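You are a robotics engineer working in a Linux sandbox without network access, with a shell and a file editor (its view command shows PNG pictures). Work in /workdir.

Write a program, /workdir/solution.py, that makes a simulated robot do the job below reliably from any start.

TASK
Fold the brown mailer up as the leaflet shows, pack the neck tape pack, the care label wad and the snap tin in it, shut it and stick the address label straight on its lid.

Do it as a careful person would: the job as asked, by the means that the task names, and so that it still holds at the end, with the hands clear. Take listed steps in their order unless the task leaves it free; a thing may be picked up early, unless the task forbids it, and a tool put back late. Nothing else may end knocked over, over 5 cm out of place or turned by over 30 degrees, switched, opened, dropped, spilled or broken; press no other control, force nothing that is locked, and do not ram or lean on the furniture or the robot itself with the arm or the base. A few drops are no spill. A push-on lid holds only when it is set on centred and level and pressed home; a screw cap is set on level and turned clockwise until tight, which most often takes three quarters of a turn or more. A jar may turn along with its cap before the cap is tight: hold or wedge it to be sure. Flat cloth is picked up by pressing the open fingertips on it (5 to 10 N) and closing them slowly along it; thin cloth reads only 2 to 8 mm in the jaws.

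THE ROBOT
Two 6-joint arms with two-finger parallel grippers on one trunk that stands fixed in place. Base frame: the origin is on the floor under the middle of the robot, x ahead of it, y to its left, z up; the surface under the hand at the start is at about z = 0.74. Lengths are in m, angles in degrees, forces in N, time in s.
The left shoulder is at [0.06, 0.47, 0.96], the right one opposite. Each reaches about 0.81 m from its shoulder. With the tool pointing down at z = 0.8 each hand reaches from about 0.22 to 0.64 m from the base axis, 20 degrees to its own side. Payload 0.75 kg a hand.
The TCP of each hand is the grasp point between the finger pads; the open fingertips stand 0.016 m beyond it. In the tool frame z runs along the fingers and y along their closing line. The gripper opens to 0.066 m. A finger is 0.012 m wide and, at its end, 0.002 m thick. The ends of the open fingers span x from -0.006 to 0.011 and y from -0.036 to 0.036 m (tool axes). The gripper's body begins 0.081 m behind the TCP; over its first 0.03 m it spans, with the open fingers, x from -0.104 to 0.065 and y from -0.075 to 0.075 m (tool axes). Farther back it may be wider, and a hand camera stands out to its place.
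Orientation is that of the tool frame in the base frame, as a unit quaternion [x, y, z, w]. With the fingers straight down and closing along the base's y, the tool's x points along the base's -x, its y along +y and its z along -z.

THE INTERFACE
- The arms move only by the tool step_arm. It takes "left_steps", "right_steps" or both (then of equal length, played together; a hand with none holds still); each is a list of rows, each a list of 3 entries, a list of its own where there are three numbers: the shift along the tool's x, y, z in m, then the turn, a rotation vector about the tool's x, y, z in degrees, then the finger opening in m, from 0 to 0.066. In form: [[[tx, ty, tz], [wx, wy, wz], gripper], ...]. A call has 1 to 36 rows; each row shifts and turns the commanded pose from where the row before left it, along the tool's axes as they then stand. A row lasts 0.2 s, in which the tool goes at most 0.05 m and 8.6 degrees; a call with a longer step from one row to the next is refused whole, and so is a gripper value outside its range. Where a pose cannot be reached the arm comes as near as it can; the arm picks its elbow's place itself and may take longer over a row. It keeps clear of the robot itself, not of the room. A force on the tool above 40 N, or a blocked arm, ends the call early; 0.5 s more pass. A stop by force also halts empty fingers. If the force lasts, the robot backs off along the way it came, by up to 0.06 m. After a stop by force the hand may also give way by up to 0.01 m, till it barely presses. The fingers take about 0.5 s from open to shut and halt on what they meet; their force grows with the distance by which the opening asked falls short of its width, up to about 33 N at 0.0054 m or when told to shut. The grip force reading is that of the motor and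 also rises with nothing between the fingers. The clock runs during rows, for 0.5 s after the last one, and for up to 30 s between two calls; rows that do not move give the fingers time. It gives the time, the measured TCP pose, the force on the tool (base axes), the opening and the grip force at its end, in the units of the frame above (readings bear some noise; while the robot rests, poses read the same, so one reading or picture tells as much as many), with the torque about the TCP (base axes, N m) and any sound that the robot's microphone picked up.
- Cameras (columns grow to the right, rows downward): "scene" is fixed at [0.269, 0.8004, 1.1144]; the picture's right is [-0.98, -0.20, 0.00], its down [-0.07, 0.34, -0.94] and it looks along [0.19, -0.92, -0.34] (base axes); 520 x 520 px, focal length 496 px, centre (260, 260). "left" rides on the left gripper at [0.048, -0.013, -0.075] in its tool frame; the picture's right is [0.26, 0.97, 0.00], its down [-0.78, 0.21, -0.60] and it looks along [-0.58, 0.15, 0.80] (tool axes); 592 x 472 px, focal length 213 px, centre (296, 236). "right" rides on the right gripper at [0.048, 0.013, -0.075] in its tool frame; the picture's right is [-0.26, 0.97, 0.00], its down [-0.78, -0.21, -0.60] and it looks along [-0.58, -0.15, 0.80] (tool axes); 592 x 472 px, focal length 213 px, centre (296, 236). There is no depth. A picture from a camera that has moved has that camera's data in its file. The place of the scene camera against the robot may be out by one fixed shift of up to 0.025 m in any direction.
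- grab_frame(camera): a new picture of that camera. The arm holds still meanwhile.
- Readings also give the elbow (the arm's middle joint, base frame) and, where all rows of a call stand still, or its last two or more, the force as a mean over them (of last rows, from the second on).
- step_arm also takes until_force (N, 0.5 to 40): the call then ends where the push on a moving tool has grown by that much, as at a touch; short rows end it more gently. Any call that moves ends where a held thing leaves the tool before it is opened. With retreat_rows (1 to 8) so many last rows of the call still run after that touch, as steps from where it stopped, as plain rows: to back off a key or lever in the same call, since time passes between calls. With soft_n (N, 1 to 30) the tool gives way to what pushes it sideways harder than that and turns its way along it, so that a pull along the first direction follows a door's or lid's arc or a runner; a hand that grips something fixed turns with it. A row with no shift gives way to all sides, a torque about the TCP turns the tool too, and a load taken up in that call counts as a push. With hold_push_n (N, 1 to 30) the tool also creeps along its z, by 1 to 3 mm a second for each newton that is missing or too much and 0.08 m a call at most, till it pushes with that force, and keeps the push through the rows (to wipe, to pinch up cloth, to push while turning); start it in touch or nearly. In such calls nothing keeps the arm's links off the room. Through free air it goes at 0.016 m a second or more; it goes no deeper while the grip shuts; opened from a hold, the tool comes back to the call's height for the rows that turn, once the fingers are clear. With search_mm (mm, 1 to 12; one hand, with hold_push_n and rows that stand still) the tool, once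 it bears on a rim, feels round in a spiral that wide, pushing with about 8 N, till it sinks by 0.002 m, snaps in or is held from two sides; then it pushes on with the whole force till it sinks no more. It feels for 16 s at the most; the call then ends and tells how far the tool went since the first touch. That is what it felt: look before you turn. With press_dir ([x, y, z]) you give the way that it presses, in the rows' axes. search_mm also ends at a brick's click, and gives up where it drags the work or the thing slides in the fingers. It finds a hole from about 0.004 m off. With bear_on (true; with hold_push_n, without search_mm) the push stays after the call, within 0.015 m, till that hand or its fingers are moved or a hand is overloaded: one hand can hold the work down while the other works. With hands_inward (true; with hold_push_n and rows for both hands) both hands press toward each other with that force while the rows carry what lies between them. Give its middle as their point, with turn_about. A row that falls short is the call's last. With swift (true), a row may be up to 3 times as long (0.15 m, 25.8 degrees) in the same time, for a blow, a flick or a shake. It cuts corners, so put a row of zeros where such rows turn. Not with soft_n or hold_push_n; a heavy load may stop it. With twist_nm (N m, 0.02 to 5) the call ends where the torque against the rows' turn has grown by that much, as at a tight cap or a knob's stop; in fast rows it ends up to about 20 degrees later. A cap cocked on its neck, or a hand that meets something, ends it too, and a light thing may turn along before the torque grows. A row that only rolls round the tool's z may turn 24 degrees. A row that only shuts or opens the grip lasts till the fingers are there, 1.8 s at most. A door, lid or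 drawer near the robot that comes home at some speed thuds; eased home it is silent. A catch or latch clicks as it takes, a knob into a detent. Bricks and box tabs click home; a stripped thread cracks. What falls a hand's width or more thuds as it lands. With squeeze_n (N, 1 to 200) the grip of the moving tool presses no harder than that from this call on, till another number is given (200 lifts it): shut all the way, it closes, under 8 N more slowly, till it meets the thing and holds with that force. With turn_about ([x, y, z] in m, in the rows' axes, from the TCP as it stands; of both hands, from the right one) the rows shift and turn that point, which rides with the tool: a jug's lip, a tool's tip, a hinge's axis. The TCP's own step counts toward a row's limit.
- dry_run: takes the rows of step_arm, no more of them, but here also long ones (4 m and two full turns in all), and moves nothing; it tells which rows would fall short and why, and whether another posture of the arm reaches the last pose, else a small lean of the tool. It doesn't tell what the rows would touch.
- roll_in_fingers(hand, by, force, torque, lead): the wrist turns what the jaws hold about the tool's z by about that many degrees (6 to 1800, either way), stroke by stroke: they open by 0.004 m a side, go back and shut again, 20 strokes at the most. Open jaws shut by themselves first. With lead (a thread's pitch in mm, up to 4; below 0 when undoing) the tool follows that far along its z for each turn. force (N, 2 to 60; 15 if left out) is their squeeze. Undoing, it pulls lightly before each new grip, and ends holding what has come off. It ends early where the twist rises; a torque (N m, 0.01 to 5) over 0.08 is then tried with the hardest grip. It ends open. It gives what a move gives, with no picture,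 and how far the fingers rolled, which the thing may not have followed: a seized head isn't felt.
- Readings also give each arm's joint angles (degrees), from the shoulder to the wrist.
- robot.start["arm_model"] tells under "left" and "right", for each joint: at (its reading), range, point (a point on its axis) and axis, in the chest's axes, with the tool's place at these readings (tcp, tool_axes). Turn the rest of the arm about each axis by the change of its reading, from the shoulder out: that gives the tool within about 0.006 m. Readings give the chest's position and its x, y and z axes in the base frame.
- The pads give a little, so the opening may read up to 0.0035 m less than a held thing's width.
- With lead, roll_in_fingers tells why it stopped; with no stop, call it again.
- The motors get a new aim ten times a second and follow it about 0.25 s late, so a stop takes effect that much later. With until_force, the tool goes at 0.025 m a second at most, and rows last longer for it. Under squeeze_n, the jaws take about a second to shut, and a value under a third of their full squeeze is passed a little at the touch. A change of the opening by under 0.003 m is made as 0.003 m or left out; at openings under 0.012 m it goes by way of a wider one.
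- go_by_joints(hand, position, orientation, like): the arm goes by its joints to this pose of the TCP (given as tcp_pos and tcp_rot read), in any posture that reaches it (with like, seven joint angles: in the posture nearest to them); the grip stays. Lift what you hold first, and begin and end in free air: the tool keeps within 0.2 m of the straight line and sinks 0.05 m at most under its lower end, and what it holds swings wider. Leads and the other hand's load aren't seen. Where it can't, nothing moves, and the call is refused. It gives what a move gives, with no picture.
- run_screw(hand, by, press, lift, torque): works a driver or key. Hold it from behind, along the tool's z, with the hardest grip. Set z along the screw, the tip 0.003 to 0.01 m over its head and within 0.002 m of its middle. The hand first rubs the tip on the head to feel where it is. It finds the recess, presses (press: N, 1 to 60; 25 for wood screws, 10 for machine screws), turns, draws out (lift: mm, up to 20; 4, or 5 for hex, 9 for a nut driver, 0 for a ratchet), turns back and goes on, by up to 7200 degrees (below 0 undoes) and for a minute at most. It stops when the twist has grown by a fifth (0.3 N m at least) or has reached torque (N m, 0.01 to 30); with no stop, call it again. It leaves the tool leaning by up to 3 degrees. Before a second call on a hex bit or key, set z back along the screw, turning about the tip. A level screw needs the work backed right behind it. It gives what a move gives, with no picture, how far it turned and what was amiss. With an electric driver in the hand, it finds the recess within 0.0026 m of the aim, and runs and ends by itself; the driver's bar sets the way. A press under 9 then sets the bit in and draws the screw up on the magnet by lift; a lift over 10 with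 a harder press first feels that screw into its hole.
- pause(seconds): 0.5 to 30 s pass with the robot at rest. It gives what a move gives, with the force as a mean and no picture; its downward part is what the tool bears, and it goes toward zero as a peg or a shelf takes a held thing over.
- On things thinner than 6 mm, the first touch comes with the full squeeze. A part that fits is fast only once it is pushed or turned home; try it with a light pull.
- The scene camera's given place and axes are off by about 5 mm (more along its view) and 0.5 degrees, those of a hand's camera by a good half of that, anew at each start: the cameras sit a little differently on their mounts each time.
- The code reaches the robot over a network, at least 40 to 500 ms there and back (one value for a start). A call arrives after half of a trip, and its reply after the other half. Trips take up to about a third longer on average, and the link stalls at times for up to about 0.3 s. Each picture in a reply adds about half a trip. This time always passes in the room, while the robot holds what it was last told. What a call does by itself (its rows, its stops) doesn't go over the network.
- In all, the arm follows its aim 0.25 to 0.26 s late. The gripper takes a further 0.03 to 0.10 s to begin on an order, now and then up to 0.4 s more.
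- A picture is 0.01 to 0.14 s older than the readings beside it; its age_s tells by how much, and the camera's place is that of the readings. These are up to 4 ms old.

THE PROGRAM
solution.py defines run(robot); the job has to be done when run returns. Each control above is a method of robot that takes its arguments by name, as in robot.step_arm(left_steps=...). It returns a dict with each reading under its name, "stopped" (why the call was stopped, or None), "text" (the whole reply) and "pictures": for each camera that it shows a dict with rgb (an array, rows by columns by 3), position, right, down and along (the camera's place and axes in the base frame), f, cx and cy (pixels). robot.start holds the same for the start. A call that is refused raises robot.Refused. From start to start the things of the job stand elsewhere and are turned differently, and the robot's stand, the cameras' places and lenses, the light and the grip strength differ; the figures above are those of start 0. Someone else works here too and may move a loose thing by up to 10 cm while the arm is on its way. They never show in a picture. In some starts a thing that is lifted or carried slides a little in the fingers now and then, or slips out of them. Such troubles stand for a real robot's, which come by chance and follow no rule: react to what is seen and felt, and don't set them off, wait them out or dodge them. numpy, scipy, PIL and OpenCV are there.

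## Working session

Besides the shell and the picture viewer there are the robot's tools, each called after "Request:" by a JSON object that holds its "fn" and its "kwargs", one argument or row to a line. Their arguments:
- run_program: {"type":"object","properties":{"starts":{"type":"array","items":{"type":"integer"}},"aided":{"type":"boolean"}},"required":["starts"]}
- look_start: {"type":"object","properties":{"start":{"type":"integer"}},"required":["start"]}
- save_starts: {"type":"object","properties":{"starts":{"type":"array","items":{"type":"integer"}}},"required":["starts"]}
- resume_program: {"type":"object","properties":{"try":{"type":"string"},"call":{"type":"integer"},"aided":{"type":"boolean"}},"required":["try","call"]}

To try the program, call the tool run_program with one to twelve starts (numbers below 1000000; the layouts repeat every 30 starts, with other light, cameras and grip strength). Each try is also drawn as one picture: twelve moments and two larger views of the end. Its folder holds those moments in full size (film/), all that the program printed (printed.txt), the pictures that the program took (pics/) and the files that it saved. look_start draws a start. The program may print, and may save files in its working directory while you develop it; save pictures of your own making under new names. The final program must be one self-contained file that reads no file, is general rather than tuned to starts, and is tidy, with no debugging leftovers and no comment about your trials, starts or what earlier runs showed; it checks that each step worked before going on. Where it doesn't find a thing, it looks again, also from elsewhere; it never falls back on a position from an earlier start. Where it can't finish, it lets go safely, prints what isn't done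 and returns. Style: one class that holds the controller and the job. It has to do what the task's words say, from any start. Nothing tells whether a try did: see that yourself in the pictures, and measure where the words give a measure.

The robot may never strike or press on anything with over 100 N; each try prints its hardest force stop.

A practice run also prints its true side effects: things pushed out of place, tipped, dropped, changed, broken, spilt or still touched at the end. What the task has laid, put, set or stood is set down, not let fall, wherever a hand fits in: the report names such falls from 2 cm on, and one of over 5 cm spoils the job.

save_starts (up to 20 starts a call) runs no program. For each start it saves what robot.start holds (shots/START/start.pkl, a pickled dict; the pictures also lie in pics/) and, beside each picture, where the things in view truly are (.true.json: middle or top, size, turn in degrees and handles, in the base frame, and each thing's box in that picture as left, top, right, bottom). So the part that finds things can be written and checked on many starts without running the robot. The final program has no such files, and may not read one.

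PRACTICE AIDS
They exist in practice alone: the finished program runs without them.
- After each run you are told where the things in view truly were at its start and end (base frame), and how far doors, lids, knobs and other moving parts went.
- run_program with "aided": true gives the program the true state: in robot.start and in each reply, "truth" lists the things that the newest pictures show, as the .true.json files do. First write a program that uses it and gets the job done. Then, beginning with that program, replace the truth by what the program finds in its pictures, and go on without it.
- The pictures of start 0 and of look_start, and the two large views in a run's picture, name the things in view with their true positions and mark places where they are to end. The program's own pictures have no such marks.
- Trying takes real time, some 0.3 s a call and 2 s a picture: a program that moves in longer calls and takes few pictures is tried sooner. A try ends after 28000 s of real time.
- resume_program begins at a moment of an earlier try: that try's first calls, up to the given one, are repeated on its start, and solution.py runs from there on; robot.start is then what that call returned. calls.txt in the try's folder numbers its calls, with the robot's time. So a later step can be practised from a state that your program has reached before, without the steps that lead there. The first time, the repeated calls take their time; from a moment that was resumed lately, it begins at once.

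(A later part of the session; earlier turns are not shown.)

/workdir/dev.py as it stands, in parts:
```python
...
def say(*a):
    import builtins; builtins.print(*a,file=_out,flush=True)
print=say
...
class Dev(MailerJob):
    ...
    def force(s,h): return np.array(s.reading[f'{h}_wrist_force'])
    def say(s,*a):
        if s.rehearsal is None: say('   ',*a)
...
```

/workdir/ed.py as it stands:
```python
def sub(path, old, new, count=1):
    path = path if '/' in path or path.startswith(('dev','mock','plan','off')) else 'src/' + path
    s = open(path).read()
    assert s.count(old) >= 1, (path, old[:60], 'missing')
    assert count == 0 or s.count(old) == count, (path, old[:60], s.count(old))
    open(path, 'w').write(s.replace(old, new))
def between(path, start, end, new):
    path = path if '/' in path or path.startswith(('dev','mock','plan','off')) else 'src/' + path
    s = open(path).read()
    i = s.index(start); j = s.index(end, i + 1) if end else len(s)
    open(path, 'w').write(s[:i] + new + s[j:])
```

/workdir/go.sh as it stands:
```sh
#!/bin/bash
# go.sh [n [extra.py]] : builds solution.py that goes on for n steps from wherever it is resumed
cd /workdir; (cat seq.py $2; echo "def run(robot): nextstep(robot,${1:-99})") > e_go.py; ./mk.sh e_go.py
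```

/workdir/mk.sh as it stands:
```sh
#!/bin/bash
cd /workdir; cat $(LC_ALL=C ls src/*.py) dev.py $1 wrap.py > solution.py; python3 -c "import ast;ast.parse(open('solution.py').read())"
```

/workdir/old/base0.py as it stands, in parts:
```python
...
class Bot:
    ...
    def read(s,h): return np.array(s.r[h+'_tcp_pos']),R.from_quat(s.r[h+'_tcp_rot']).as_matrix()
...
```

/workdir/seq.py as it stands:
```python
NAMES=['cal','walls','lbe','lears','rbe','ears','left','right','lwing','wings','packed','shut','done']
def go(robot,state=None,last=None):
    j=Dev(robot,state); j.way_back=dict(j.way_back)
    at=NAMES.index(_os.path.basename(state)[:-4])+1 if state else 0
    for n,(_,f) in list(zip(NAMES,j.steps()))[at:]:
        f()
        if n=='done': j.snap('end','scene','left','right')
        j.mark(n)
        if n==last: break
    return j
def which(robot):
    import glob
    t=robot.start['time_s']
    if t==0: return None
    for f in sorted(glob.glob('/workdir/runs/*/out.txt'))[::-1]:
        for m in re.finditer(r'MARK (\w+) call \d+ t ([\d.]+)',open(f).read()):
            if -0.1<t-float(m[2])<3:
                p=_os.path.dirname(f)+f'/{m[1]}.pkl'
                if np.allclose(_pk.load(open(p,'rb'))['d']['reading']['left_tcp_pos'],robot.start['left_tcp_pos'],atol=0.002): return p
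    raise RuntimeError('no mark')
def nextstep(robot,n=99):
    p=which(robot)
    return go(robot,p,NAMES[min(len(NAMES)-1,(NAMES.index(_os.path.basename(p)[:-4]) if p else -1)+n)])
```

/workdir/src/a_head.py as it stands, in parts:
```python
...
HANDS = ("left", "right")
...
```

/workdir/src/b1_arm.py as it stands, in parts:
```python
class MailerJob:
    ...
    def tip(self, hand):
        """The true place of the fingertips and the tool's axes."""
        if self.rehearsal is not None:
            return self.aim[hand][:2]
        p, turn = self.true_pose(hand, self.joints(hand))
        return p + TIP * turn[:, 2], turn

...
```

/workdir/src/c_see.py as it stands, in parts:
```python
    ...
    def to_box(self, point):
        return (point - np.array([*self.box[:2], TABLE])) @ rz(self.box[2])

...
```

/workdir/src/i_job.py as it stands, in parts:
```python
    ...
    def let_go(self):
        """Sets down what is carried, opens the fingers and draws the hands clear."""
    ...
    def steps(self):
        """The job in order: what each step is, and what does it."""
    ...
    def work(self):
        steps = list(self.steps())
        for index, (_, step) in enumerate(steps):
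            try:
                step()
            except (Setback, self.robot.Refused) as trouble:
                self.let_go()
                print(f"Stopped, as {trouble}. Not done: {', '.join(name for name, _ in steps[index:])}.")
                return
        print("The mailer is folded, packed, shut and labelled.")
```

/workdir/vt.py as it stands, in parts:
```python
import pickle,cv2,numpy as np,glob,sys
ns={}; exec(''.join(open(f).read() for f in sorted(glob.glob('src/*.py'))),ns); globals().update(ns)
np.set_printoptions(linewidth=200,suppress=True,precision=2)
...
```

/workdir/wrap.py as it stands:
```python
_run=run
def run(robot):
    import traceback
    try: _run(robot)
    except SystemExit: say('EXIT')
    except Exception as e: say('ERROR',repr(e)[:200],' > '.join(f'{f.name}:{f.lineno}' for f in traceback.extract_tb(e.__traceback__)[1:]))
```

```bash
cd /workdir && python3 - <<'P'
from ed import *
sub('src/i_job.py','''            except (Setback, self.robot.Refused) as trouble:
                self.let_go()
                print(f"Stopped, as {trouble}. Not done: {', '.join(name for name, _ in steps[index:])}.")
''','''            except Exception as trouble:
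                self.let_go()
                print(f"Stopped: {trouble}. Not done: {', '.join(name for name, _ in steps[index:])}.")
''')
P
cat > final.sh <<'P'
#!/bin/bash
# builds the finished program
cd /workdir; python3 - <<'Q'
import glob,re,ast
src=''.join(open(f).read() for f in sorted(glob.glob('src/*.py')))
src=''.join(l for l in src.splitlines(True) if not l.rstrip().endswith('#D'))
src=re.sub(r'\n\n\n(    [#@d])',r'\n\n\1',src)
src=re.sub(r'([^\n])\n(    # -----)',r'\1\n\n\2',src)
src=src.rstrip()+'\n\n\ndef run(robot):\n    MailerJob(robot).work()\n'
tree=ast.parse(src); open('final.py','w').write(src)
names=[n.name for n in ast.walk(tree) if isinstance(n,(ast.FunctionDef,ast.ClassDef))]+[t.id for n in tree.body if isinstance(n,ast.Assign) for x in n.targets for t in ast.walk(x) if isinstance(t,ast.Name)]+[a.asname or a.name for n in tree.body if isinstance(n,(ast.Import,ast.ImportFrom)) for a in n.names]
print('unused:',[n for n in names if len(re.findall(r'\b'+n+r'\b',src))<2])
meths={n.name for c in tree.body if isinstance(c,ast.ClassDef) for n in c.body if isinstance(n,ast.FunctionDef)}
stored={n.attr for n in ast.walk(tree) if isinstance(n,ast.Attribute) and isinstance(n.ctx,ast.Store)}
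print('undefined:',{n.attr for n in ast.walk(tree) if isinstance(n,ast.Attribute) and isinstance(n.value,ast.Name) and n.value.id=='self'}-meths-stored)
print(len(src.splitlines()),'lines, longest',max(map(len,src.splitlines())),'>130:',sum(len(l)>130 for l in src.splitlines()))
Q
python3 -m pyflakes final.py 2>/dev/null
P
chmod +x final.sh; ./final.sh; cat dev.py wrap.py | head -150
```

```text
unused: ['__init__']
undefined: set()
1983 lines, longest 135 >130: 5

import pickle as _pk, time as _time, os as _os
np.set_printoptions(linewidth=220, suppress=True, precision=1)
class Spy:
    strict=False
    def __init__(s, robot):
        s.r=robot; s.start=robot.start; s.Refused=robot.Refused; s.n=0; s.truth={}; s.last=robot.start; s.note(robot.start); s.pics=0; s.job=None
    def note(s, r):
        for t in r.get('truth') or []: s.truth[t['name'].replace('brown mailer ','')]=dict(t,n=s.n)
    def __getattr__(s, name):
        f=getattr(s.r,name)
        def g(**k):
            r=f(**k); s.n+=1; s.note(r); s.last=r
            if s.job is not None and name!='grab_frame': s.job.trace(r,name,k)
            if r.get('stopped'):
                say('  STOP',s.n,name,r['stopped'][:110])
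                if s.strict and 'left the tool' not in r['stopped']: raise SystemExit
            for line in r['text'].split('\n'):
                if not line.startswith(('time_s','left_','right_','chest','left joints','right joints','taken','stopped','stops so far')): say('  text',s.n,line[:160])
            return r
        return g
_trace=open('trace.txt','w')
_out=open('out.txt','w')
def say(*a):
    import builtins; builtins.print(*a,file=_out,flush=True)
print=say
SHORT={'front wall':'F','back wall':'B','lid':'L','tuck flap':'T','left front ear':'lfe','left back ear':'lbe','right front ear':'rfe','right back ear':'rbe','left outer wall':'lo','left wall top':'lt','left inner wall':'li','right outer wall':'ro','right wall top':'rt','right inner wall':'ri','left lid wing':'lw','right lid wing':'rw'}
LONG={'front wall':'front','back wall':'back','lid':'lid','tuck flap':'tuck','left outer wall':'left outer','left wall top':'left top','left inner wall':'left inner','right outer wall':'right outer','right wall top':'right top','right inner wall':'right inner','left lid wing':'left wing','right lid wing':'right wing'}
class Dev(MailerJob):
    quiet=[k for k in SHORT if False]
    def __init__(s, robot, state=None):
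        s.spy=Spy(robot); s.k=0; s.clicks=0; s.adrift=set(); s.way_back={}; s.rehearsal=None; s.spy.job=s
        if state is None: super().__init__(s.spy)
        else:
            d=_pk.load(open(state,'rb')); s.__dict__.update({k:Aim(*v[1:]) if isinstance(v,tuple) and isinstance(v[0],str) and v[0]=='Aim' else v for k,v in d['d'].items()}); s.aim={h:Aim(*a) for h,a in s.aim.items()}; s.spy.n=d['n']; s.spy.truth=d['truth']; s.robot=s.spy; s.prepare_model(); s.map_room() if 'places' in d['d'] else s.truth_obstacles()
    def mark(s, name):
        d={k:v for k,v in s.__dict__.items() if k not in('robot','spy','cover','edge','face','distances','k')}
        d['aim']={h:tuple(a) for h,a in s.aim.items()}
        d={k:('Aim',)+tuple(v) if isinstance(v,Aim) else v for k,v in d.items()}
        d['reading']={k:v for k,v in s.reading.items() if k!='pictures'}
        _pk.dump(dict(d=d,n=s.spy.n,truth=s.spy.truth),open(f'{name}.pkl','wb')); say('MARK',name,'call',s.spy.n,'t',s.reading['time_s'])
    def tell(s, tag=''):
        T=s.spy.truth; m=T.get('brown mailer'); o=''
        if m: o+=f"box {m['centre']} {m['yaw']+90:.0f} t{m['tilt']} "
        o+=' '.join(f"{SHORT[k]}={t['now']:.0f}"+('' if t['n']==s.spy.n else '?') for k,t in sorted(T.items(),key=lambda kv:list(SHORT).index(kv[0]) if kv[0] in SHORT else 0) if k in SHORT and abs(t["now"])>0.7 and k not in s.quiet)
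        say(f'[{s.spy.n}]',tag,o,'|',' '.join(f"{h[0]}{s.to_box(s.tip(h)[0])*1000} F{np.round(s.force(h)).astype(int)}" for h in HANDS if s.tip(h)[0][2]<0.96))
    def snap(s, tag, *cams):
        if s.rehearsal is not None: return
        n0=s.spy.n; vs=[s.look(c) for c in cams or ('scene',)]; s.keep(vs,tag)
        for t in s.spy.truth.values():
            if t['n']>n0: t['n']=s.spy.n
        s.tell(tag); return vs
    def true_angles(s):
        for k,t in s.spy.truth.items():
            if k in SHORT: s.angles[LONG.get(k,k)]=t['now']
    def force(s,h): return np.array(s.reading[f'{h}_wrist_force'])
    def say(s,*a):
        if s.rehearsal is None: say('   ',*a)
    def seen(s,views,names=(),share=0):
        s.keep(views,'see'); n0=s.spy.n-len(views)
        for t in s.spy.truth.values():
            if t['n']>n0: t['n']=s.spy.n
        s.tell('see'); say('      fit',round(share,2),s.box*(1000,1000,1),{k:round(float(s.angles[k]),1) for k in names or ()})
        _pk.dump(([{k:v for k,v in w.items() if k not in('blue','brown','dark','card')} for w in views],s.box,dict(s.angles),dict(s.spy.truth)),open(f'view{s.spy.n}.pkl','wb'))
    def keep(s,views,tag):
        for v in views:
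            s.k+=1; im=v['rgb'] if v['camera']=='scene' else v['rgb'][::-1,::-1]
            im=np.ascontiguousarray(im[...,::-1]); cv2.putText(im,f'{s.k} {tag} {s.spy.n}',(6,18),0,0.6,(0,255,255),2); cv2.imwrite(f's{s.k:03d}.png',im)
    def truth_obstacles(s,T=None):
        T=T or s.spy.truth; s.places={}; s.white=getattr(s,'white',{})
        for n,k in (('label','address label'),('board','snap tin'))+tuple((n,n) for n in BERTHS):
            if k in T: s.places[n]=np.array([*T[k]['centre'][:2],T[k]['yaw']])
        s.map_room()
    def found(s,views,name,place,share):
        s.keep(views,name[:5]); t=s.spy.truth.get({'label':'address label','board':'trim board'}.get(name,name))
        say(f'[{s.spy.n}] find',name,s.shares[:2],place*(1000,1000,1),'err',t and np.r_[1000*(place[:2]-t['centre'][:2]),wrap(place[2]-t['yaw'],180)],t and (t['centre'][2],t['tilt'],s.spy.n-t['n']))
        _pk.dump(([{k:v for k,v in w.items() if k not in('blue','brown','dark','card')} for w in views],s.box,dict(s.angles),dict(s.spy.truth),dict(s.mount),dict(s.white),dict(s.places)),open(f'find{s.spy.n}.pkl','wb'))
    def dump(s,views,tag):
        s.keep(views,tag)
        _pk.dump(([{k:v for k,v in w.items() if k not in('blue','brown','dark','card')} for w in views],s.box,dict(s.angles),dict(s.spy.truth),dict(s.mount),dict(s.white),{h:tuple(s.tip(h))+(s.reading[f'{h}_finger_gap'],) for h in HANDS}),open(f'{tag}{s.spy.n}.pkl','wb'))
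    def trace(s,r,name,k):
        import traceback
        s.reading=r; fn=[f.name for f in traceback.extract_stack() if f.name not in('g','send','move','play','play_both','trace','run','go','<lambda>','perform','<module>','reach')][-2:]
        o=f"{s.spy.n} t{r['time_s']:.0f} {'>'.join(fn)} "
        for h in HANDS:
            if f'{h}_steps' in k or k.get('hand')==h or name=='pause':
                p,t=s.tip(h); o+=f"{h[0]}x{len(k.get(h+'_steps',()))} {1000*s.to_box(p)} F{np.round(s.force(h)).astype(int)} g{1000*r[h+'_finger_gap']:.1f} "
        _trace.write(o+(r['stopped'] or '')[:200]+'\n'); _trace.flush()
_run=run
def run(robot):
    import traceback
    try: _run(robot)
    except SystemExit: say('EXIT')
    except Exception as e: say('ERROR',repr(e)[:200],' > '.join(f'{f.name}:{f.lineno}' for f in traceback.extract_tb(e.__traceback__)[1:]))
```

```bash
cd /workdir && cat > e72.py <<'P'
def _nosnap(s,tag,*cams):
    if s.rehearsal is None: say(f'[{s.spy.n}]',tag,' '.join(f"{h[0]}{s.to_box(s.tip(h)[0])*1000} F{np.round(s.force(h)).astype(int)}" for h in HANDS if s.tip(h)[0][2]<0.96))
Dev.snap=_nosnap
P
./go.sh 99 e72.py
```

```text
(no output)
```

Request:
{"fn": "run_program", "kwargs": {
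  "starts": [60,61,63,64,65,67,69,70,72,74,76,77],
  "aided": true
}}

```text
start 60: the program ran to its end; ended at 1216 s after 610 calls; force stops 0; side effects: none; picture: runs/112_start60/film.png
truly, at the start (base frame, m): brown mailer middle [0.345, -0.038, 0.741], turned -85.0 degrees; neck tape pack middle [0.523, 0.207, 0.756], turned -171.0 degrees; brown mailer inside top [0.348, -0.038, 0.743], turned -85.0 degrees; care label wad middle [0.495, 0.343, 0.757], turned -164.0 degrees; snap tin middle [0.504, 0.276, 0.757], turned -168.0 degrees; address label middle [0.372, -0.342, 0.816], turned -75.0 degrees; brown mailer right outer wall middle [0.356, -0.163, 0.741], turned to -0.0 degrees (shut 90.0, open 0.0); brown mailer right front ear middle [0.269, -0.161, 0.741], turned to -0.0 degrees (shut 90.0, open 0.0); brown mailer right wall top middle [0.359, -0.198, 0.741], turned to 0.0 degrees (shut 90.0, open 0.0); brown mailer front wall middle [0.257, -0.046, 0.741], turned to 0.0 degrees (shut 90.0, open 0.0); brown mailer right back ear middle [0.441, -0.145, 0.741], turned to 0.0 degrees (shut 90.0, open 0.0); brown mailer right inner wall middle [0.362, -0.232, 0.741], turned to 0.0 degrees (shut 90.0, open 0.0); brown mailer back wall middle [0.432, -0.03, 0.741], turned to -0.0 degrees (shut 90.0, open 0.0); label feeder middle [0.431, -0.327, 0.777], turned -75.0 degrees; brown mailer right lid wing middle [0.528, -0.127, 0.741], turned to 0.0 degrees (shut 90.0, open 0.0); brown mailer left inner wall middle [0.327, 0.155, 0.741], turned to 0.0 degrees (shut 90.0, open 0.0)
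truly, at the end (base frame, m): brown mailer middle [0.353, 0.029, 0.741], turned -80.0 degrees; address label middle [0.352, 0.029, 0.804], turned -80.0 degrees; brown mailer right wall top middle [0.369, -0.06, 0.805], turned to 90.4 degrees (shut 90.0, open 0.0); brown mailer left wall top middle [0.337, 0.118, 0.805], turned to 88.6 degrees (shut 90.0, open 0.0); brown mailer right outer wall middle [0.369, -0.063, 0.773], turned to 89.6 degrees (shut 90.0, open 0.0); brown mailer right lid wing middle [0.368, -0.05, 0.779], turned to 93.3 degrees (shut 90.0, open 0.0); brown mailer right inner wall middle [0.368, -0.056, 0.773], turned to 89.0 degrees (shut 90.0, open 0.0); brown mailer left outer wall middle [0.337, 0.121, 0.773], turned to 89.6 degrees (shut 90.0, open 0.0); brown mailer left inner wall middle [0.338, 0.114, 0.774], turned to 90.7 degrees (shut 90.0, open 0.0); brown mailer left lid wing middle [0.34, 0.108, 0.779], turned to 94.6 degrees (shut 90.0, open 0.0); brown mailer lid middle [0.354, 0.029, 0.802], turned to 91.4 degrees (shut 90.0, open 0.0); label feeder middle [0.431, -0.326, 0.777], turned -75.0 degrees; brown mailer front wall middle [0.297, 0.019, 0.773], turned to 89.4 degrees (shut 90.0, open 0.0); brown mailer tuck flap middle [0.3, 0.02, 0.772], turned to 88.2 degrees (shut 90.0, open 0.0); brown mailer back wall middle [0.408, 0.039, 0.773], turned to 91.0 degrees (shut 90.0, open 0.0); trim board middle [0.509, 0.274, 0.744], turned -168.0 degrees
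truly, parts that move: brown mailer right outer wall turns from 90 (shut) to 0 (open) degrees: -0 at the start, -0.6 to 90.4 on the way, 89.6 at the end; brown mailer right front ear turns from 90 (shut) to 0 (open) degrees: -0 at the start, -68.6 to 143.8 on the way, 89.5 at the end; brown mailer right wall top turns from 90 (shut) to 0 (open) degrees: 0 at the start, 0 to 98.3 on the way, 90.4 at the end; brown mailer front wall turns from 90 (shut) to 0 (open) degrees: 0 at the start, 0 to 160.3 on the way, 89.4 at the end; brown mailer right back ear turns from 90 (shut) to 0 (open) degrees: 0 at the start, -42.2 to 144.6 on the way, 89.5 at the end; brown mailer right inner wall turns from 90 (shut) to 0 (open) degrees: 0 at the start, -0.2 to 110.5 on the way, 89 at the end; brown mailer back wall turns from 90 (shut) to 0 (open) degrees: -0 at the start, -0 to 163.2 on the way, 91 at the end; brown mailer right lid wing turns from 90 (shut) to 0 (open) degrees: 0 at the start, -0.2 to 157.3 on the way, 93.3 at the end

start 61: the program ran to its end; ended at 1318 s after 641 calls; force stops 0; side effects: none; picture: runs/112_start61/film.png
truly, at the start (base frame, m): brown mailer middle [0.312, 0.146, 0.741], turned -114.0 degrees; neck tape pack middle [0.315, 0.462, 0.756], turned 74.0 degrees; brown mailer inside top [0.315, 0.145, 0.743], turned -114.0 degrees; care label wad middle [0.449, 0.43, 0.757], turned 81.0 degrees; snap tin middle [0.385, 0.449, 0.757], turned 77.0 degrees; address label middle [0.401, -0.204, 0.816], turned -92.0 degrees; brown mailer right outer wall middle [0.261, 0.032, 0.741], turned to -0.0 degrees (shut 90.0, open 0.0); brown mailer right wall top middle [0.246, 0.0, 0.741], turned to 0.0 degrees (shut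 90.0, open 0.0); brown mailer right back ear middle [0.344, 0.006, 0.741], turned to 0.0 degrees (shut 90.0, open 0.0); brown mailer right inner wall middle [0.232, -0.031, 0.741], turned to 0.0 degrees (shut 90.0, open 0.0); brown mailer right front ear middle [0.186, 0.077, 0.741], turned to -0.0 degrees (shut 90.0, open 0.0); brown mailer right lid wing middle [0.428, -0.021, 0.741], turned to 0.0 degrees (shut 90.0, open 0.0); brown mailer back wall middle [0.392, 0.111, 0.741], turned to -0.0 degrees (shut 90.0, open 0.0); brown mailer front wall middle [0.231, 0.182, 0.741], turned to 0.0 degrees (shut 90.0, open 0.0); brown mailer lid middle [0.471, 0.075, 0.741], turned to -0.0 degrees (shut 90.0, open 0.0); trim board middle [0.381, 0.446, 0.744], turned 77.0 degrees
truly, at the end (base frame, m): address label middle [0.313, 0.029, 0.804], turned -90.0 degrees; brown mailer left wall top middle [0.315, 0.12, 0.805], turned to 89.6 degrees (shut 90.0, open 0.0); brown mailer right wall top middle [0.315, -0.06, 0.805], turned to 90.4 degrees (shut 90.0, open 0.0); brown mailer left outer wall middle [0.315, 0.123, 0.773], turned to 89.6 degrees (shut 90.0, open 0.0); brown mailer right outer wall middle [0.315, -0.064, 0.773], turned to 89.6 degrees (shut 90.0, open 0.0); brown mailer left lid wing middle [0.316, 0.112, 0.779], turned to 90.4 degrees (shut 90.0, open 0.0); brown mailer left inner wall middle [0.315, 0.116, 0.774], turned to 89.7 degrees (shut 90.0, open 0.0); brown mailer right inner wall middle [0.315, -0.057, 0.773], turned to 89.0 degrees (shut 90.0, open 0.0); brown mailer right lid wing middle [0.316, -0.05, 0.779], turned to 96.2 degrees (shut 90.0, open 0.0); label feeder middle [0.462, -0.206, 0.777], turned -93.0 degrees; brown mailer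 lid middle [0.315, 0.03, 0.802], turned to 91.4 degrees (shut 90.0, open 0.0); brown mailer front wall middle [0.258, 0.03, 0.773], turned to 89.4 degrees (shut 90.0, open 0.0); brown mailer tuck flap middle [0.261, 0.03, 0.772], turned to 88.2 degrees (shut 90.0, open 0.0); brown mailer back wall middle [0.371, 0.03, 0.773], turned to 91.0 degrees (shut 90.0, open 0.0); trim board middle [0.381, 0.446, 0.744], turned 77.0 degrees; pressing cloth middle [0.47, -0.409, 0.762], its own corners [[0.421, -0.491, 0.75], [0.524, -0.483, 0.748], [0.528, -0.334, 0.767], [0.391, -0.345, 0.796]], 35% lying open
truly, parts that move: brown mailer right outer wall turns from 90 (shut) to 0 (open) degrees: -0 at the start, -2.1 to 90.4 on the way, 89.6 at the end; brown mailer right wall top turns from 90 (shut) to 0 (open) degrees: 0 at the start, -0.1 to 100.1 on the way, 90.4 at the end; brown mailer right back ear turns from 90 (shut) to 0 (open) degrees: 0 at the start, -45.2 to 145.4 on the way, 89.5 at the end; brown mailer right inner wall turns from 90 (shut) to 0 (open) degrees: 0 at the start, -0.1 to 113.7 on the way, 89 at the end; brown mailer right front ear turns from 90 (shut) to 0 (open) degrees: -0 at the start, -64 to 142.1 on the way, 89.5 at the end; brown mailer right lid wing turns from 90 (shut) to 0 (open) degrees: 0 at the start, 0 to 161.3 on the way, 96.2 at the end; brown mailer back wall turns from 90 (shut) to 0 (open) degrees: -0 at the start, -0 to 162.8 on the way, 91 at the end; brown mailer front wall turns from 90 (shut) to 0 (open) degrees: 0 at the start, 0 to 158 on the way, 89.4 at the end

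start 63: the program ran to its end; ended at 1406 s after 671 calls; force stops 0; side effects: none; picture: runs/112_start63/film.png
truly, at the start (base frame, m): brown mailer middle [0.351, 0.088, 0.741], turned -71.0 degrees; neck tape pack middle [0.496, 0.459, 0.756], turned 2.0 degrees; brown mailer inside top [0.355, 0.09, 0.743], turned -71.0 degrees; care label wad middle [0.508, 0.322, 0.757], turned 9.0 degrees; snap tin middle [0.506, 0.389, 0.757], turned 5.0 degrees; address label middle [0.362, -0.22, 0.816], turned -67.0 degrees; brown mailer right outer wall middle [0.392, -0.03, 0.741], turned to -0.0 degrees (shut 90.0, open 0.0); brown mailer right front ear middle [0.307, -0.049, 0.741], turned to -0.0 degrees (shut 90.0, open 0.0); brown mailer right wall top middle [0.403, -0.063, 0.741], turned to 0.0 degrees (shut 90.0, open 0.0); brown mailer right inner wall middle [0.415, -0.095, 0.741], turned to 0.0 degrees (shut 90.0, open 0.0); brown mailer front wall middle [0.268, 0.059, 0.741], turned to 0.0 degrees (shut 90.0, open 0.0); brown mailer right back ear middle [0.47, 0.008, 0.741], turned to 0.0 degrees (shut 90.0, open 0.0); label feeder middle [0.418, -0.196, 0.777], turned -67.0 degrees; brown mailer back wall middle [0.434, 0.117, 0.741], turned to -0.0 degrees (shut 90.0, open 0.0); brown mailer right lid wing middle [0.55, 0.046, 0.741], turned to 0.0 degrees (shut 90.0, open 0.0); brown mailer left front ear middle [0.231, 0.168, 0.741], turned to -0.0 degrees (shut 90.0, open 0.0)
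truly, at the end (base frame, m): address label middle [0.362, 0.074, 0.804], turned -87.0 degrees; brown mailer right wall top middle [0.371, -0.019, 0.804], turned to 92.3 degrees (shut 90.0, open 0.0); brown mailer left wall top middle [0.357, 0.161, 0.805], turned to 89.7 degrees (shut 90.0, open 0.0); label feeder middle [0.418, -0.196, 0.777], turned -67.0 degrees; brown mailer right outer wall middle [0.372, -0.023, 0.773], turned to 89.6 degrees (shut 90.0, open 0.0); brown mailer right lid wing middle [0.372, -0.009, 0.779], turned to 94.4 degrees (shut 90.0, open 0.0); brown mailer right inner wall middle [0.371, -0.015, 0.773], turned to 87.1 degrees (shut 90.0, open 0.0); brown mailer left outer wall middle [0.357, 0.164, 0.773], turned to 89.6 degrees (shut 90.0, open 0.0); brown mailer left inner wall middle [0.358, 0.157, 0.774], turned to 89.6 degrees (shut 90.0, open 0.0); brown mailer left lid wing middle [0.359, 0.15, 0.779], turned to 95.3 degrees (shut 90.0, open 0.0); brown mailer lid middle [0.365, 0.071, 0.802], turned to 91.3 degrees (shut 90.0, open 0.0); brown mailer front wall middle [0.308, 0.066, 0.773], turned to 89.3 degrees (shut 90.0, open 0.0); brown mailer tuck flap middle [0.311, 0.067, 0.772], turned to 88.2 degrees (shut 90.0, open 0.0); brown mailer back wall middle [0.42, 0.075, 0.773], turned to 91.1 degrees (shut 90.0, open 0.0); trim board middle [0.502, 0.392, 0.744], turned 5.0 degrees; pressing cloth middle [0.47, -0.409, 0.762], its own corners [[0.421, -0.491, 0.75], [0.524, -0.483, 0.748], [0.528, -0.334, 0.767], [0.391, -0.345, 0.796]], 35% lying open
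truly, parts that move: brown mailer right outer wall turns from 90 (shut) to 0 (open) degrees: -0 at the start, -0.6 to 90.4 on the way, 89.6 at the end; brown mailer right front ear turns from 90 (shut) to 0 (open) degrees: -0 at the start, -67.2 to 143.2 on the way, 89.5 at the end; brown mailer right wall top turns from 90 (shut) to 0 (open) degrees: 0 at the start, -0.5 to 92.7 on the way, 92.3 at the end; brown mailer right inner wall turns from 90 (shut) to 0 (open) degrees: 0 at the start, -0.6 to 109.9 on the way, 87.1 at the end; brown mailer front wall turns from 90 (shut) to 0 (open) degrees: 0 at the start, 0 to 158.8 on the way, 89.3 at the end; brown mailer right back ear turns from 90 (shut) to 0 (open) degrees: 0 at the start, -43.3 to 144.5 on the way, 89.5 at the end; brown mailer back wall turns from 90 (shut) to 0 (open) degrees: -0 at the start, -0 to 163.2 on the way, 91.1 at the end; brown mailer right lid wing turns from 90 (shut) to 0 (open) degrees: 0 at the start, -0.5 to 158.5 on the way, 94.4 at the end

start 64: the program ran to its end; ended at 1240 s after 628 calls; force stops 0; side effects: none; picture: runs/112_start64/film.png
truly, at the start (base frame, m): brown mailer middle [0.327, 0.123, 0.741], turned -95.0 degrees; neck tape pack middle [0.38, 0.443, 0.756], turned 68.0 degrees; brown mailer inside top [0.331, 0.122, 0.743], turned -95.0 degrees; care label wad middle [0.51, 0.399, 0.757], turned 75.0 degrees; snap tin middle [0.448, 0.424, 0.757], turned 71.0 degrees; address label middle [0.372, -0.257, 0.816], turned -78.0 degrees; brown mailer right outer wall middle [0.316, -0.002, 0.741], turned to -0.0 degrees (shut 90.0, open 0.0); brown mailer right wall top middle [0.313, -0.037, 0.741], turned to 0.0 degrees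 (shut 90.0, open 0.0); brown mailer right front ear middle [0.23, 0.016, 0.741], turned to -0.0 degrees (shut 90.0, open 0.0); brown mailer right inner wall middle [0.31, -0.071, 0.741], turned to 0.0 degrees (shut 90.0, open 0.0); brown mailer right back ear middle [0.403, 0.001, 0.741], turned to 0.0 degrees (shut 90.0, open 0.0); brown mailer front wall middle [0.239, 0.13, 0.741], turned to 0.0 degrees (shut 90.0, open 0.0); brown mailer back wall middle [0.414, 0.115, 0.741], turned to -0.0 degrees (shut 90.0, open 0.0); brown mailer right lid wing middle [0.492, 0.003, 0.741], turned to 0.0 degrees (shut 90.0, open 0.0); brown mailer lid middle [0.5, 0.108, 0.741], turned to -0.0 degrees (shut 90.0, open 0.0); label feeder middle [0.431, -0.244, 0.777], turned -78.0 degrees
truly, at the end (base frame, m): address label middle [0.342, 0.057, 0.804], turned -84.0 degrees; brown mailer left wall top middle [0.332, 0.151, 0.805], turned to 89.3 degrees (shut 90.0, open 0.0); brown mailer right wall top middle [0.351, -0.028, 0.805], turned to 89.7 degrees (shut 90.0, open 0.0); brown mailer left outer wall middle [0.332, 0.155, 0.773], turned to 89.6 degrees (shut 90.0, open 0.0); brown mailer right outer wall middle [0.351, -0.031, 0.773], turned to 89.6 degrees (shut 90.0, open 0.0); brown mailer left lid wing middle [0.334, 0.142, 0.779], turned to 93.7 degrees (shut 90.0, open 0.0); brown mailer left inner wall middle [0.333, 0.147, 0.774], turned to 90.1 degrees (shut 90.0, open 0.0); brown mailer right lid wing middle [0.351, -0.018, 0.779], turned to 95.8 degrees (shut 90.0, open 0.0); brown mailer right inner wall middle [0.351, -0.024, 0.774], turned to 89.6 degrees (shut 90.0, open 0.0); label feeder middle [0.431, -0.244, 0.777], turned -79.0 degrees; brown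 mailer lid middle [0.342, 0.062, 0.802], turned to 91.4 degrees (shut 90.0, open 0.0); brown mailer front wall middle [0.285, 0.056, 0.773], turned to 89.3 degrees (shut 90.0, open 0.0); brown mailer tuck flap middle [0.288, 0.056, 0.772], turned to 88.2 degrees (shut 90.0, open 0.0); brown mailer back wall middle [0.397, 0.067, 0.773], turned to 91.1 degrees (shut 90.0, open 0.0); trim board middle [0.444, 0.421, 0.744], turned 71.0 degrees; pressing cloth middle [0.471, -0.458, 0.762], its own corners [[0.421, -0.541, 0.75], [0.525, -0.533, 0.748], [0.528, -0.384, 0.767], [0.392, -0.395, 0.796]], 35% lying open
truly, parts that move: brown mailer right outer wall turns from 90 (shut) to 0 (open) degrees: -0 at the start, -1.7 to 90.4 on the way, 89.6 at the end; brown mailer right wall top turns from 90 (shut) to 0 (open) degrees: 0 at the start, -0.1 to 99.3 on the way, 89.7 at the end; brown mailer right front ear turns from 90 (shut) to 0 (open) degrees: -0 at the start, -46 to 143.1 on the way, 89.5 at the end; brown mailer right inner wall turns from 90 (shut) to 0 (open) degrees: 0 at the start, 0 to 113.6 on the way, 89.6 at the end; brown mailer right back ear turns from 90 (shut) to 0 (open) degrees: 0 at the start, -42.5 to 145.8 on the way, 89.5 at the end; brown mailer front wall turns from 90 (shut) to 0 (open) degrees: 0 at the start, 0 to 153.4 on the way, 89.3 at the end; brown mailer back wall turns from 90 (shut) to 0 (open) degrees: -0 at the start, -0 to 163 on the way, 91.1 at the end; brown mailer right lid wing turns from 90 (shut) to 0 (open) degrees: 0 at the start, 0 to 161.1 on the way, 95.8 at the end

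start 65: the program ran to its end; ended at 1217 s after 605 calls; force stops 0; side effects: none; picture: runs/112_start65/film.png
truly, at the start (base frame, m): brown mailer middle [0.35, 0.013, 0.741], turned -90.0 degrees; neck tape pack middle [0.432, 0.344, 0.756], turned 131.0 degrees; brown mailer inside top [0.354, 0.013, 0.743], turned -90.0 degrees; care label wad middle [0.531, 0.441, 0.757], turned 138.0 degrees; snap tin middle [0.48, 0.397, 0.757], turned 134.0 degrees; address label middle [0.355, -0.283, 0.816], turned -94.0 degrees; trim board middle [0.481, 0.392, 0.744], turned 134.0 degrees; brown mailer front wall middle [0.263, 0.013, 0.741], turned to 0.0 degrees (shut 90.0, open 0.0); brown mailer right front ear middle [0.263, -0.102, 0.741], turned to -0.0 degrees (shut 90.0, open 0.0); brown mailer left inner wall middle [0.351, 0.207, 0.741], turned to 0.0 degrees (shut 90.0, open 0.0); brown mailer right outer wall middle [0.35, -0.112, 0.741], turned to -0.0 degrees (shut 90.0, open 0.0); brown mailer right wall top middle [0.35, -0.147, 0.741], turned to 0.0 degrees (shut 90.0, open 0.0); brown mailer left wall top middle [0.351, 0.173, 0.741], turned to 0.0 degrees (shut 90.0, open 0.0); brown mailer right inner wall middle [0.35, -0.181, 0.741], turned to 0.0 degrees (shut 90.0, open 0.0); brown mailer back wall middle [0.439, 0.013, 0.741], turned to -0.0 degrees (shut 90.0, open 0.0); brown mailer left front ear middle [0.264, 0.128, 0.741], turned to -0.0 degrees (shut 90.0, open 0.0)
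truly, at the end (base frame, m): address label middle [0.345, 0.047, 0.804], turned -85.0 degrees; brown mailer right wall top middle [0.353, -0.038, 0.804], turned to 94.0 degrees (shut 90.0, open 0.0); brown mailer left wall top middle [0.339, 0.142, 0.805], turned to 90.1 degrees (shut 90.0, open 0.0); brown mailer right outer wall middle [0.353, -0.041, 0.773], turned to 89.6 degrees (shut 90.0, open 0.0); brown mailer left outer wall middle [0.339, 0.145, 0.773], turned to 89.6 degrees (shut 90.0, open 0.0); brown mailer right lid wing middle [0.353, -0.028, 0.779], turned to 93.5 degrees (shut 90.0, open 0.0); brown mailer right inner wall middle [0.352, -0.034, 0.773], turned to 85.4 degrees (shut 90.0, open 0.0); brown mailer left inner wall middle [0.339, 0.138, 0.774], turned to 89.2 degrees (shut 90.0, open 0.0); brown mailer left lid wing middle [0.341, 0.132, 0.779], turned to 95.1 degrees (shut 90.0, open 0.0); label feeder middle [0.415, -0.287, 0.777], turned -94.0 degrees; brown mailer lid middle [0.346, 0.052, 0.802], turned to 91.4 degrees (shut 90.0, open 0.0); brown mailer front wall middle [0.289, 0.047, 0.773], turned to 89.4 degrees (shut 90.0, open 0.0); brown mailer tuck flap middle [0.292, 0.048, 0.772], turned to 88.2 degrees (shut 90.0, open 0.0); brown mailer back wall middle [0.402, 0.056, 0.773], turned to 91.0 degrees (shut 90.0, open 0.0); trim board middle [0.481, 0.392, 0.744], turned 134.0 degrees; pressing cloth middle [0.471, -0.458, 0.762], its own corners [[0.421, -0.541, 0.75], [0.525, -0.533, 0.748], [0.528, -0.384, 0.767], [0.392, -0.395, 0.796]], 35% lying open
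truly, parts that move: brown mailer front wall turns from 90 (shut) to 0 (open) degrees: 0 at the start, 0 to 159.2 on the way, 89.4 at the end; brown mailer right front ear turns from 90 (shut) to 0 (open) degrees: -0 at the start, -67.7 to 144.3 on the way, 89.5 at the end; brown mailer left inner wall turns from 90 (shut) to 0 (open) degrees: 0 at the start, -0.2 to 110.2 on the way, 89.2 at the end; brown mailer right outer wall turns from 90 (shut) to 0 (open) degrees: -0 at the start, -1.1 to 90.4 on the way, 89.6 at the end; brown mailer right wall top turns from 90 (shut) to 0 (open) degrees: 0 at the start, -0.6 to 98.6 on the way, 94 at the end; brown mailer left wall top turns from 90 (shut) to 0 (open) degrees: 0 at the start, 0 to 100 on the way, 90.1 at the end; brown mailer right inner wall turns from 90 (shut) to 0 (open) degrees: 0 at the start, -0.1 to 110.1 on the way, 85.4 at the end; brown mailer back wall turns from 90 (shut) to 0 (open) degrees: -0 at the start, -0 to 161.8 on the way, 91 at the end

start 67: the program ran to its end; ended at 1398 s after 599 calls; force stops 0; side effects: none; picture: runs/112_start67/film.png
truly, at the start (base frame, m): brown mailer middle [0.296, -0.088, 0.741], turned -76.0 degrees; neck tape pack middle [0.551, 0.216, 0.756], turned -99.0 degrees; brown mailer inside top [0.3, -0.087, 0.743], turned -76.0 degrees; care label wad middle [0.414, 0.231, 0.757], turned -92.0 degrees; snap tin middle [0.48, 0.22, 0.757], turned -96.0 degrees; address label middle [0.393, -0.32, 0.816], turned -108.0 degrees; trim board middle [0.483, 0.224, 0.744], turned -96.0 degrees; brown mailer back wall middle [0.382, -0.066, 0.741], turned to -0.0 degrees (shut 90.0, open 0.0); brown mailer left inner wall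 middle [0.249, 0.1, 0.741], turned to 0.0 degrees (shut 90.0, open 0.0); brown mailer left back ear middle [0.352, 0.045, 0.741], turned to 0.0 degrees (shut 90.0, open 0.0); brown mailer right back ear middle [0.408, -0.178, 0.741], turned to 0.0 degrees (shut 90.0, open 0.0); brown mailer left lid wing middle [0.44, 0.057, 0.741], turned to 0.0 degrees (shut 90.0, open 0.0); brown mailer right outer wall middle [0.327, -0.209, 0.741], turned to -0.0 degrees (shut 90.0, open 0.0); brown mailer left wall top middle [0.257, 0.067, 0.741], turned to 0.0 degrees (shut 90.0, open 0.0); brown mailer front wall middle [0.211, -0.109, 0.741], turned to 0.0 degrees (shut 90.0, open 0.0); brown mailer lid middle [0.465, -0.045, 0.741], turned to -0.0 degrees (shut 90.0, open 0.0)
truly, at the end (base frame, m): address label middle [0.342, 0.03, 0.805], turned -88.0 degrees; brown mailer right wall top middle [0.348, -0.058, 0.804], turned to 93.8 degrees (shut 90.0, open 0.0); brown mailer left wall top middle [0.335, 0.122, 0.805], turned to 88.8 degrees (shut 90.0, open 0.0); brown mailer right outer wall middle [0.349, -0.061, 0.773], turned to 89.6 degrees (shut 90.0, open 0.0); brown mailer right lid wing middle [0.349, -0.047, 0.779], turned to 94.7 degrees (shut 90.0, open 0.0); brown mailer right inner wall middle [0.348, -0.054, 0.773], turned to 85.5 degrees (shut 90.0, open 0.0); brown mailer left outer wall middle [0.334, 0.126, 0.773], turned to 89.6 degrees (shut 90.0, open 0.0); brown mailer left inner wall middle [0.335, 0.118, 0.774], turned to 90.5 degrees (shut 90.0, open 0.0); brown mailer left lid wing middle [0.336, 0.112, 0.779], turned to 94.2 degrees (shut 90.0, open 0.0); brown mailer lid middle [0.342, 0.032, 0.802], turned to 91.4 degrees (shut 90.0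, open 0.0); brown mailer front wall middle [0.285, 0.028, 0.773], turned to 89.4 degrees (shut 90.0, open 0.0); brown mailer tuck flap middle [0.288, 0.028, 0.772], turned to 88.2 degrees (shut 90.0, open 0.0); brown mailer back wall middle [0.397, 0.037, 0.773], turned to 91.0 degrees (shut 90.0, open 0.0); trim board middle [0.483, 0.223, 0.744], turned -96.0 degrees; label feeder middle [0.451, -0.339, 0.777], turned -109.0 degrees; mailer leaflet middle [0.758, -0.033, 0.873], turned -78.0 degrees
truly, parts that move: brown mailer back wall turns from 90 (shut) to 0 (open) degrees: -0 at the start, -0 to 163 on the way, 91 at the end; brown mailer left inner wall turns from 90 (shut) to 0 (open) degrees: 0 at the start, 0 to 113.4 on the way, 90.5 at the end; brown mailer left back ear turns from 90 (shut) to 0 (open) degrees: 0 at the start, -78.8 to 145.3 on the way, 89.5 at the end; brown mailer right back ear turns from 90 (shut) to 0 (open) degrees: 0 at the start, -43.1 to 146.8 on the way, 89.5 at the end; brown mailer left lid wing turns from 90 (shut) to 0 (open) degrees: 0 at the start, 0 to 157.9 on the way, 94.2 at the end; brown mailer right outer wall turns from 90 (shut) to 0 (open) degrees: -0 at the start, -0.1 to 90.4 on the way, 89.6 at the end; brown mailer left wall top turns from 90 (shut) to 0 (open) degrees: 0 at the start, -0.1 to 99.3 on the way, 88.8 at the end; brown mailer front wall turns from 90 (shut) to 0 (open) degrees: 0 at the start, 0 to 158.6 on the way, 89.4 at the end

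start 69: the program ran to its end; ended at 1502 s after 668 calls; force stops 0; side effects: none; picture: runs/112_start69/film.png
truly, at the start (base frame, m): brown mailer middle [0.392, 0.172, 0.741], turned -65.0 degrees; neck tape pack middle [0.551, 0.43, 0.756], turned -117.0 degrees; brown mailer inside top [0.395, 0.174, 0.743], turned -65.0 degrees; care label wad middle [0.425, 0.487, 0.757], turned -110.0 degrees; snap tin middle [0.485, 0.455, 0.757], turned -114.0 degrees; address label middle [0.415, -0.206, 0.816], turned -69.0 degrees; brown mailer right front ear middle [0.362, 0.031, 0.741], turned to -0.0 degrees (shut 90.0, open 0.0); brown mailer front wall middle [0.312, 0.135, 0.741], turned to 0.0 degrees (shut 90.0, open 0.0); brown mailer right outer wall middle [0.444, 0.059, 0.741], turned to -0.0 degrees (shut 90.0, open 0.0); brown mailer right wall top middle [0.459, 0.027, 0.741], turned to 0.0 degrees (shut 90.0, open 0.0); brown mailer right inner wall middle [0.474, -0.004, 0.741], turned to 0.0 degrees (shut 90.0, open 0.0); brown mailer left front ear middle [0.264, 0.24, 0.741], turned to -0.0 degrees (shut 90.0, open 0.0); trim board middle [0.489, 0.458, 0.744], turned -114.0 degrees; label feeder middle [0.472, -0.184, 0.777], turned -69.0 degrees; brown mailer right back ear middle [0.519, 0.105, 0.741], turned to 0.0 degrees (shut 90.0, open 0.0); brown mailer left inner wall middle [0.309, 0.348, 0.741], turned to 0.0 degrees (shut 90.0, open 0.0)
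truly, at the end (base frame, m): brown mailer middle [0.387, 0.037, 0.741], turned -102.0 degrees; neck tape pack middle [0.376, -0.013, 0.751], turned -13.0 degrees; snap tin middle [0.386, 0.043, 0.752], turned -94.0 degrees; address label middle [0.415, -0.206, 0.815], turned -69.0 degrees; brown mailer right lid wing middle [0.367, -0.041, 0.818], turned to 94.2 degrees (shut 90.0, open 0.0); brown mailer right wall top middle [0.368, -0.051, 0.804], turned to 94.0 degrees (shut 90.0, open 0.0); brown mailer left lid wing middle [0.4, 0.116, 0.818], turned to 95.2 degrees (shut 90.0, open 0.0); brown mailer left wall top middle [0.405, 0.126, 0.805], turned to 88.8 degrees (shut 90.0, open 0.0); brown mailer right outer wall middle [0.368, -0.054, 0.773], turned to 89.6 degrees (shut 90.0, open 0.0); brown mailer left front ear middle [0.375, 0.132, 0.771], turned to 89.5 degrees (shut 90.0, open 0.0); brown mailer right inner wall middle [0.369, -0.047, 0.773], turned to 85.4 degrees (shut 90.0, open 0.0); brown mailer left outer wall middle [0.406, 0.129, 0.773], turned to 89.6 degrees (shut 90.0, open 0.0); brown mailer left inner wall middle [0.405, 0.122, 0.774], turned to 90.5 degrees (shut 90.0, open 0.0); label feeder middle [0.472, -0.184, 0.777], turned -69.0 degrees; brown mailer tuck flap middle [0.327, 0.05, 0.861], turned to 49.4 degrees (shut 90.0, open 0.0); brown mailer lid middle [0.397, 0.035, 0.836], turned to 53.6 degrees (shut 90.0, open 0.0)
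truly, parts that move: brown mailer right front ear turns from 90 (shut) to 0 (open) degrees: -0 at the start, -53 to 146 on the way, 89.5 at the end; brown mailer front wall turns from 90 (shut) to 0 (open) degrees: 0 at the start, 0 to 154.8 on the way, 90.8 at the end; brown mailer right outer wall turns from 90 (shut) to 0 (open) degrees: -0 at the start, -1 to 90.4 on the way, 89.6 at the end; brown mailer right wall top turns from 90 (shut) to 0 (open) degrees: 0 at the start, -0.6 to 99.9 on the way, 94 at the end; brown mailer right inner wall turns from 90 (shut) to 0 (open) degrees: 0 at the start, -0.6 to 115.8 on the way, 85.4 at the end; brown mailer left front ear turns from 90 (shut) to 0 (open) degrees: -0 at the start, -25.2 to 142.2 on the way, 89.5 at the end; brown mailer right back ear turns from 90 (shut) to 0 (open) degrees: 0 at the start, -43.3 to 146.1 on the way, 89.5 at the end; brown mailer left inner wall turns from 90 (shut) to 0 (open) degrees: 0 at the start, -0.2 to 113.2 on the way, 90.5 at the end

start 70: the program ran to its end; ended at 1245 s after 634 calls; force stops 0; side effects: none; picture: runs/112_start70/film.png
truly, at the start (base frame, m): brown mailer middle [0.319, 0.018, 0.741], turned -99.0 degrees; neck tape pack middle [0.433, 0.306, 0.756], turned 135.0 degrees; brown mailer inside top [0.323, 0.017, 0.743], turned -99.0 degrees; care label wad middle [0.525, 0.408, 0.757], turned 142.0 degrees; snap tin middle [0.477, 0.361, 0.757], turned 138.0 degrees; address label middle [0.386, -0.214, 0.816], turned -121.0 degrees; brown mailer left inner wall middle [0.348, 0.21, 0.741], turned to 0.0 degrees (shut 90.0, open 0.0); trim board middle [0.478, 0.356, 0.744], turned 138.0 degrees; brown mailer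 left wall top middle [0.343, 0.176, 0.741], turned to 0.0 degrees (shut 90.0, open 0.0); brown mailer left outer wall middle [0.337, 0.141, 0.741], turned to -0.0 degrees (shut 90.0, open 0.0); brown mailer front wall middle [0.232, 0.031, 0.741], turned to 0.0 degrees (shut 90.0, open 0.0); brown mailer left front ear middle [0.25, 0.144, 0.741], turned to -0.0 degrees (shut 90.0, open 0.0); brown mailer right outer wall middle [0.3, -0.106, 0.741], turned to -0.0 degrees (shut 90.0, open 0.0); brown mailer right front ear middle [0.216, -0.083, 0.741], turned to -0.0 degrees (shut 90.0, open 0.0); brown mailer back wall middle [0.406, 0.004, 0.741], turned to -0.0 degrees (shut 90.0, open 0.0); brown mailer left back ear middle [0.422, 0.118, 0.741], turned to 0.0 degrees (shut 90.0, open 0.0)
truly, at the end (base frame, m): address label middle [0.35, 0.064, 0.804], turned -79.0 degrees; brown mailer right wall top middle [0.368, -0.026, 0.805], turned to 89.3 degrees (shut 90.0, open 0.0); brown mailer left wall top middle [0.335, 0.151, 0.805], turned to 89.4 degrees (shut 90.0, open 0.0); brown mailer right outer wall middle [0.369, -0.029, 0.773], turned to 89.6 degrees (shut 90.0, open 0.0); brown mailer right lid wing middle [0.367, -0.016, 0.779], turned to 94.1 degrees (shut 90.0, open 0.0); brown mailer right inner wall middle [0.368, -0.022, 0.774], turned to 90.1 degrees (shut 90.0, open 0.0); brown mailer left outer wall middle [0.334, 0.155, 0.773], turned to 89.6 degrees (shut 90.0, open 0.0); brown mailer left lid wing middle [0.338, 0.142, 0.779], turned to 94.5 degrees (shut 90.0, open 0.0); brown mailer left inner wall middle [0.335, 0.148, 0.774], turned to 89.9 degrees (shut 90.0, open 0.0); label feeder middle [0.438, -0.246, 0.777], turned -121.0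 degrees; brown mailer lid middle [0.352, 0.063, 0.802], turned to 91.3 degrees (shut 90.0, open 0.0); brown mailer front wall middle [0.296, 0.052, 0.773], turned to 89.3 degrees (shut 90.0, open 0.0); brown mailer tuck flap middle [0.299, 0.053, 0.772], turned to 88.3 degrees (shut 90.0, open 0.0); brown mailer back wall middle [0.406, 0.073, 0.773], turned to 91.1 degrees (shut 90.0, open 0.0); trim board middle [0.478, 0.356, 0.744], turned 138.0 degrees; pressing cloth middle [0.471, -0.458, 0.762], its own corners [[0.421, -0.541, 0.75], [0.525, -0.533, 0.748], [0.528, -0.384, 0.767], [0.392, -0.395, 0.796]], 35% lying open
truly, parts that move: brown mailer left inner wall turns from 90 (shut) to 0 (open) degrees: 0 at the start, -0.5 to 114.3 on the way, 89.9 at the end; brown mailer left wall top turns from 90 (shut) to 0 (open) degrees: 0 at the start, -0.3 to 100.1 on the way, 89.4 at the end; brown mailer left outer wall turns from 90 (shut) to 0 (open) degrees: -0 at the start, -1.4 to 90.4 on the way, 89.6 at the end; brown mailer front wall turns from 90 (shut) to 0 (open) degrees: 0 at the start, 0 to 156.7 on the way, 89.3 at the end; brown mailer left front ear turns from 90 (shut) to 0 (open) degrees: -0 at the start, -28.1 to 141.6 on the way, 89.5 at the end; brown mailer right outer wall turns from 90 (shut) to 0 (open) degrees: -0 at the start, -2.3 to 90.3 on the way, 89.6 at the end; brown mailer right front ear turns from 90 (shut) to 0 (open) degrees: -0 at the start, -57.8 to 142.6 on the way, 89.5 at the end; brown mailer back wall turns from 90 (shut) to 0 (open) degrees: -0 at the start, -0 to 163.2 on the way, 91.1 at the end

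start 72: the program ran to its end; ended at 40 s after 21 calls; force stops 0; side effects: none; picture: runs/112_start72/film.png
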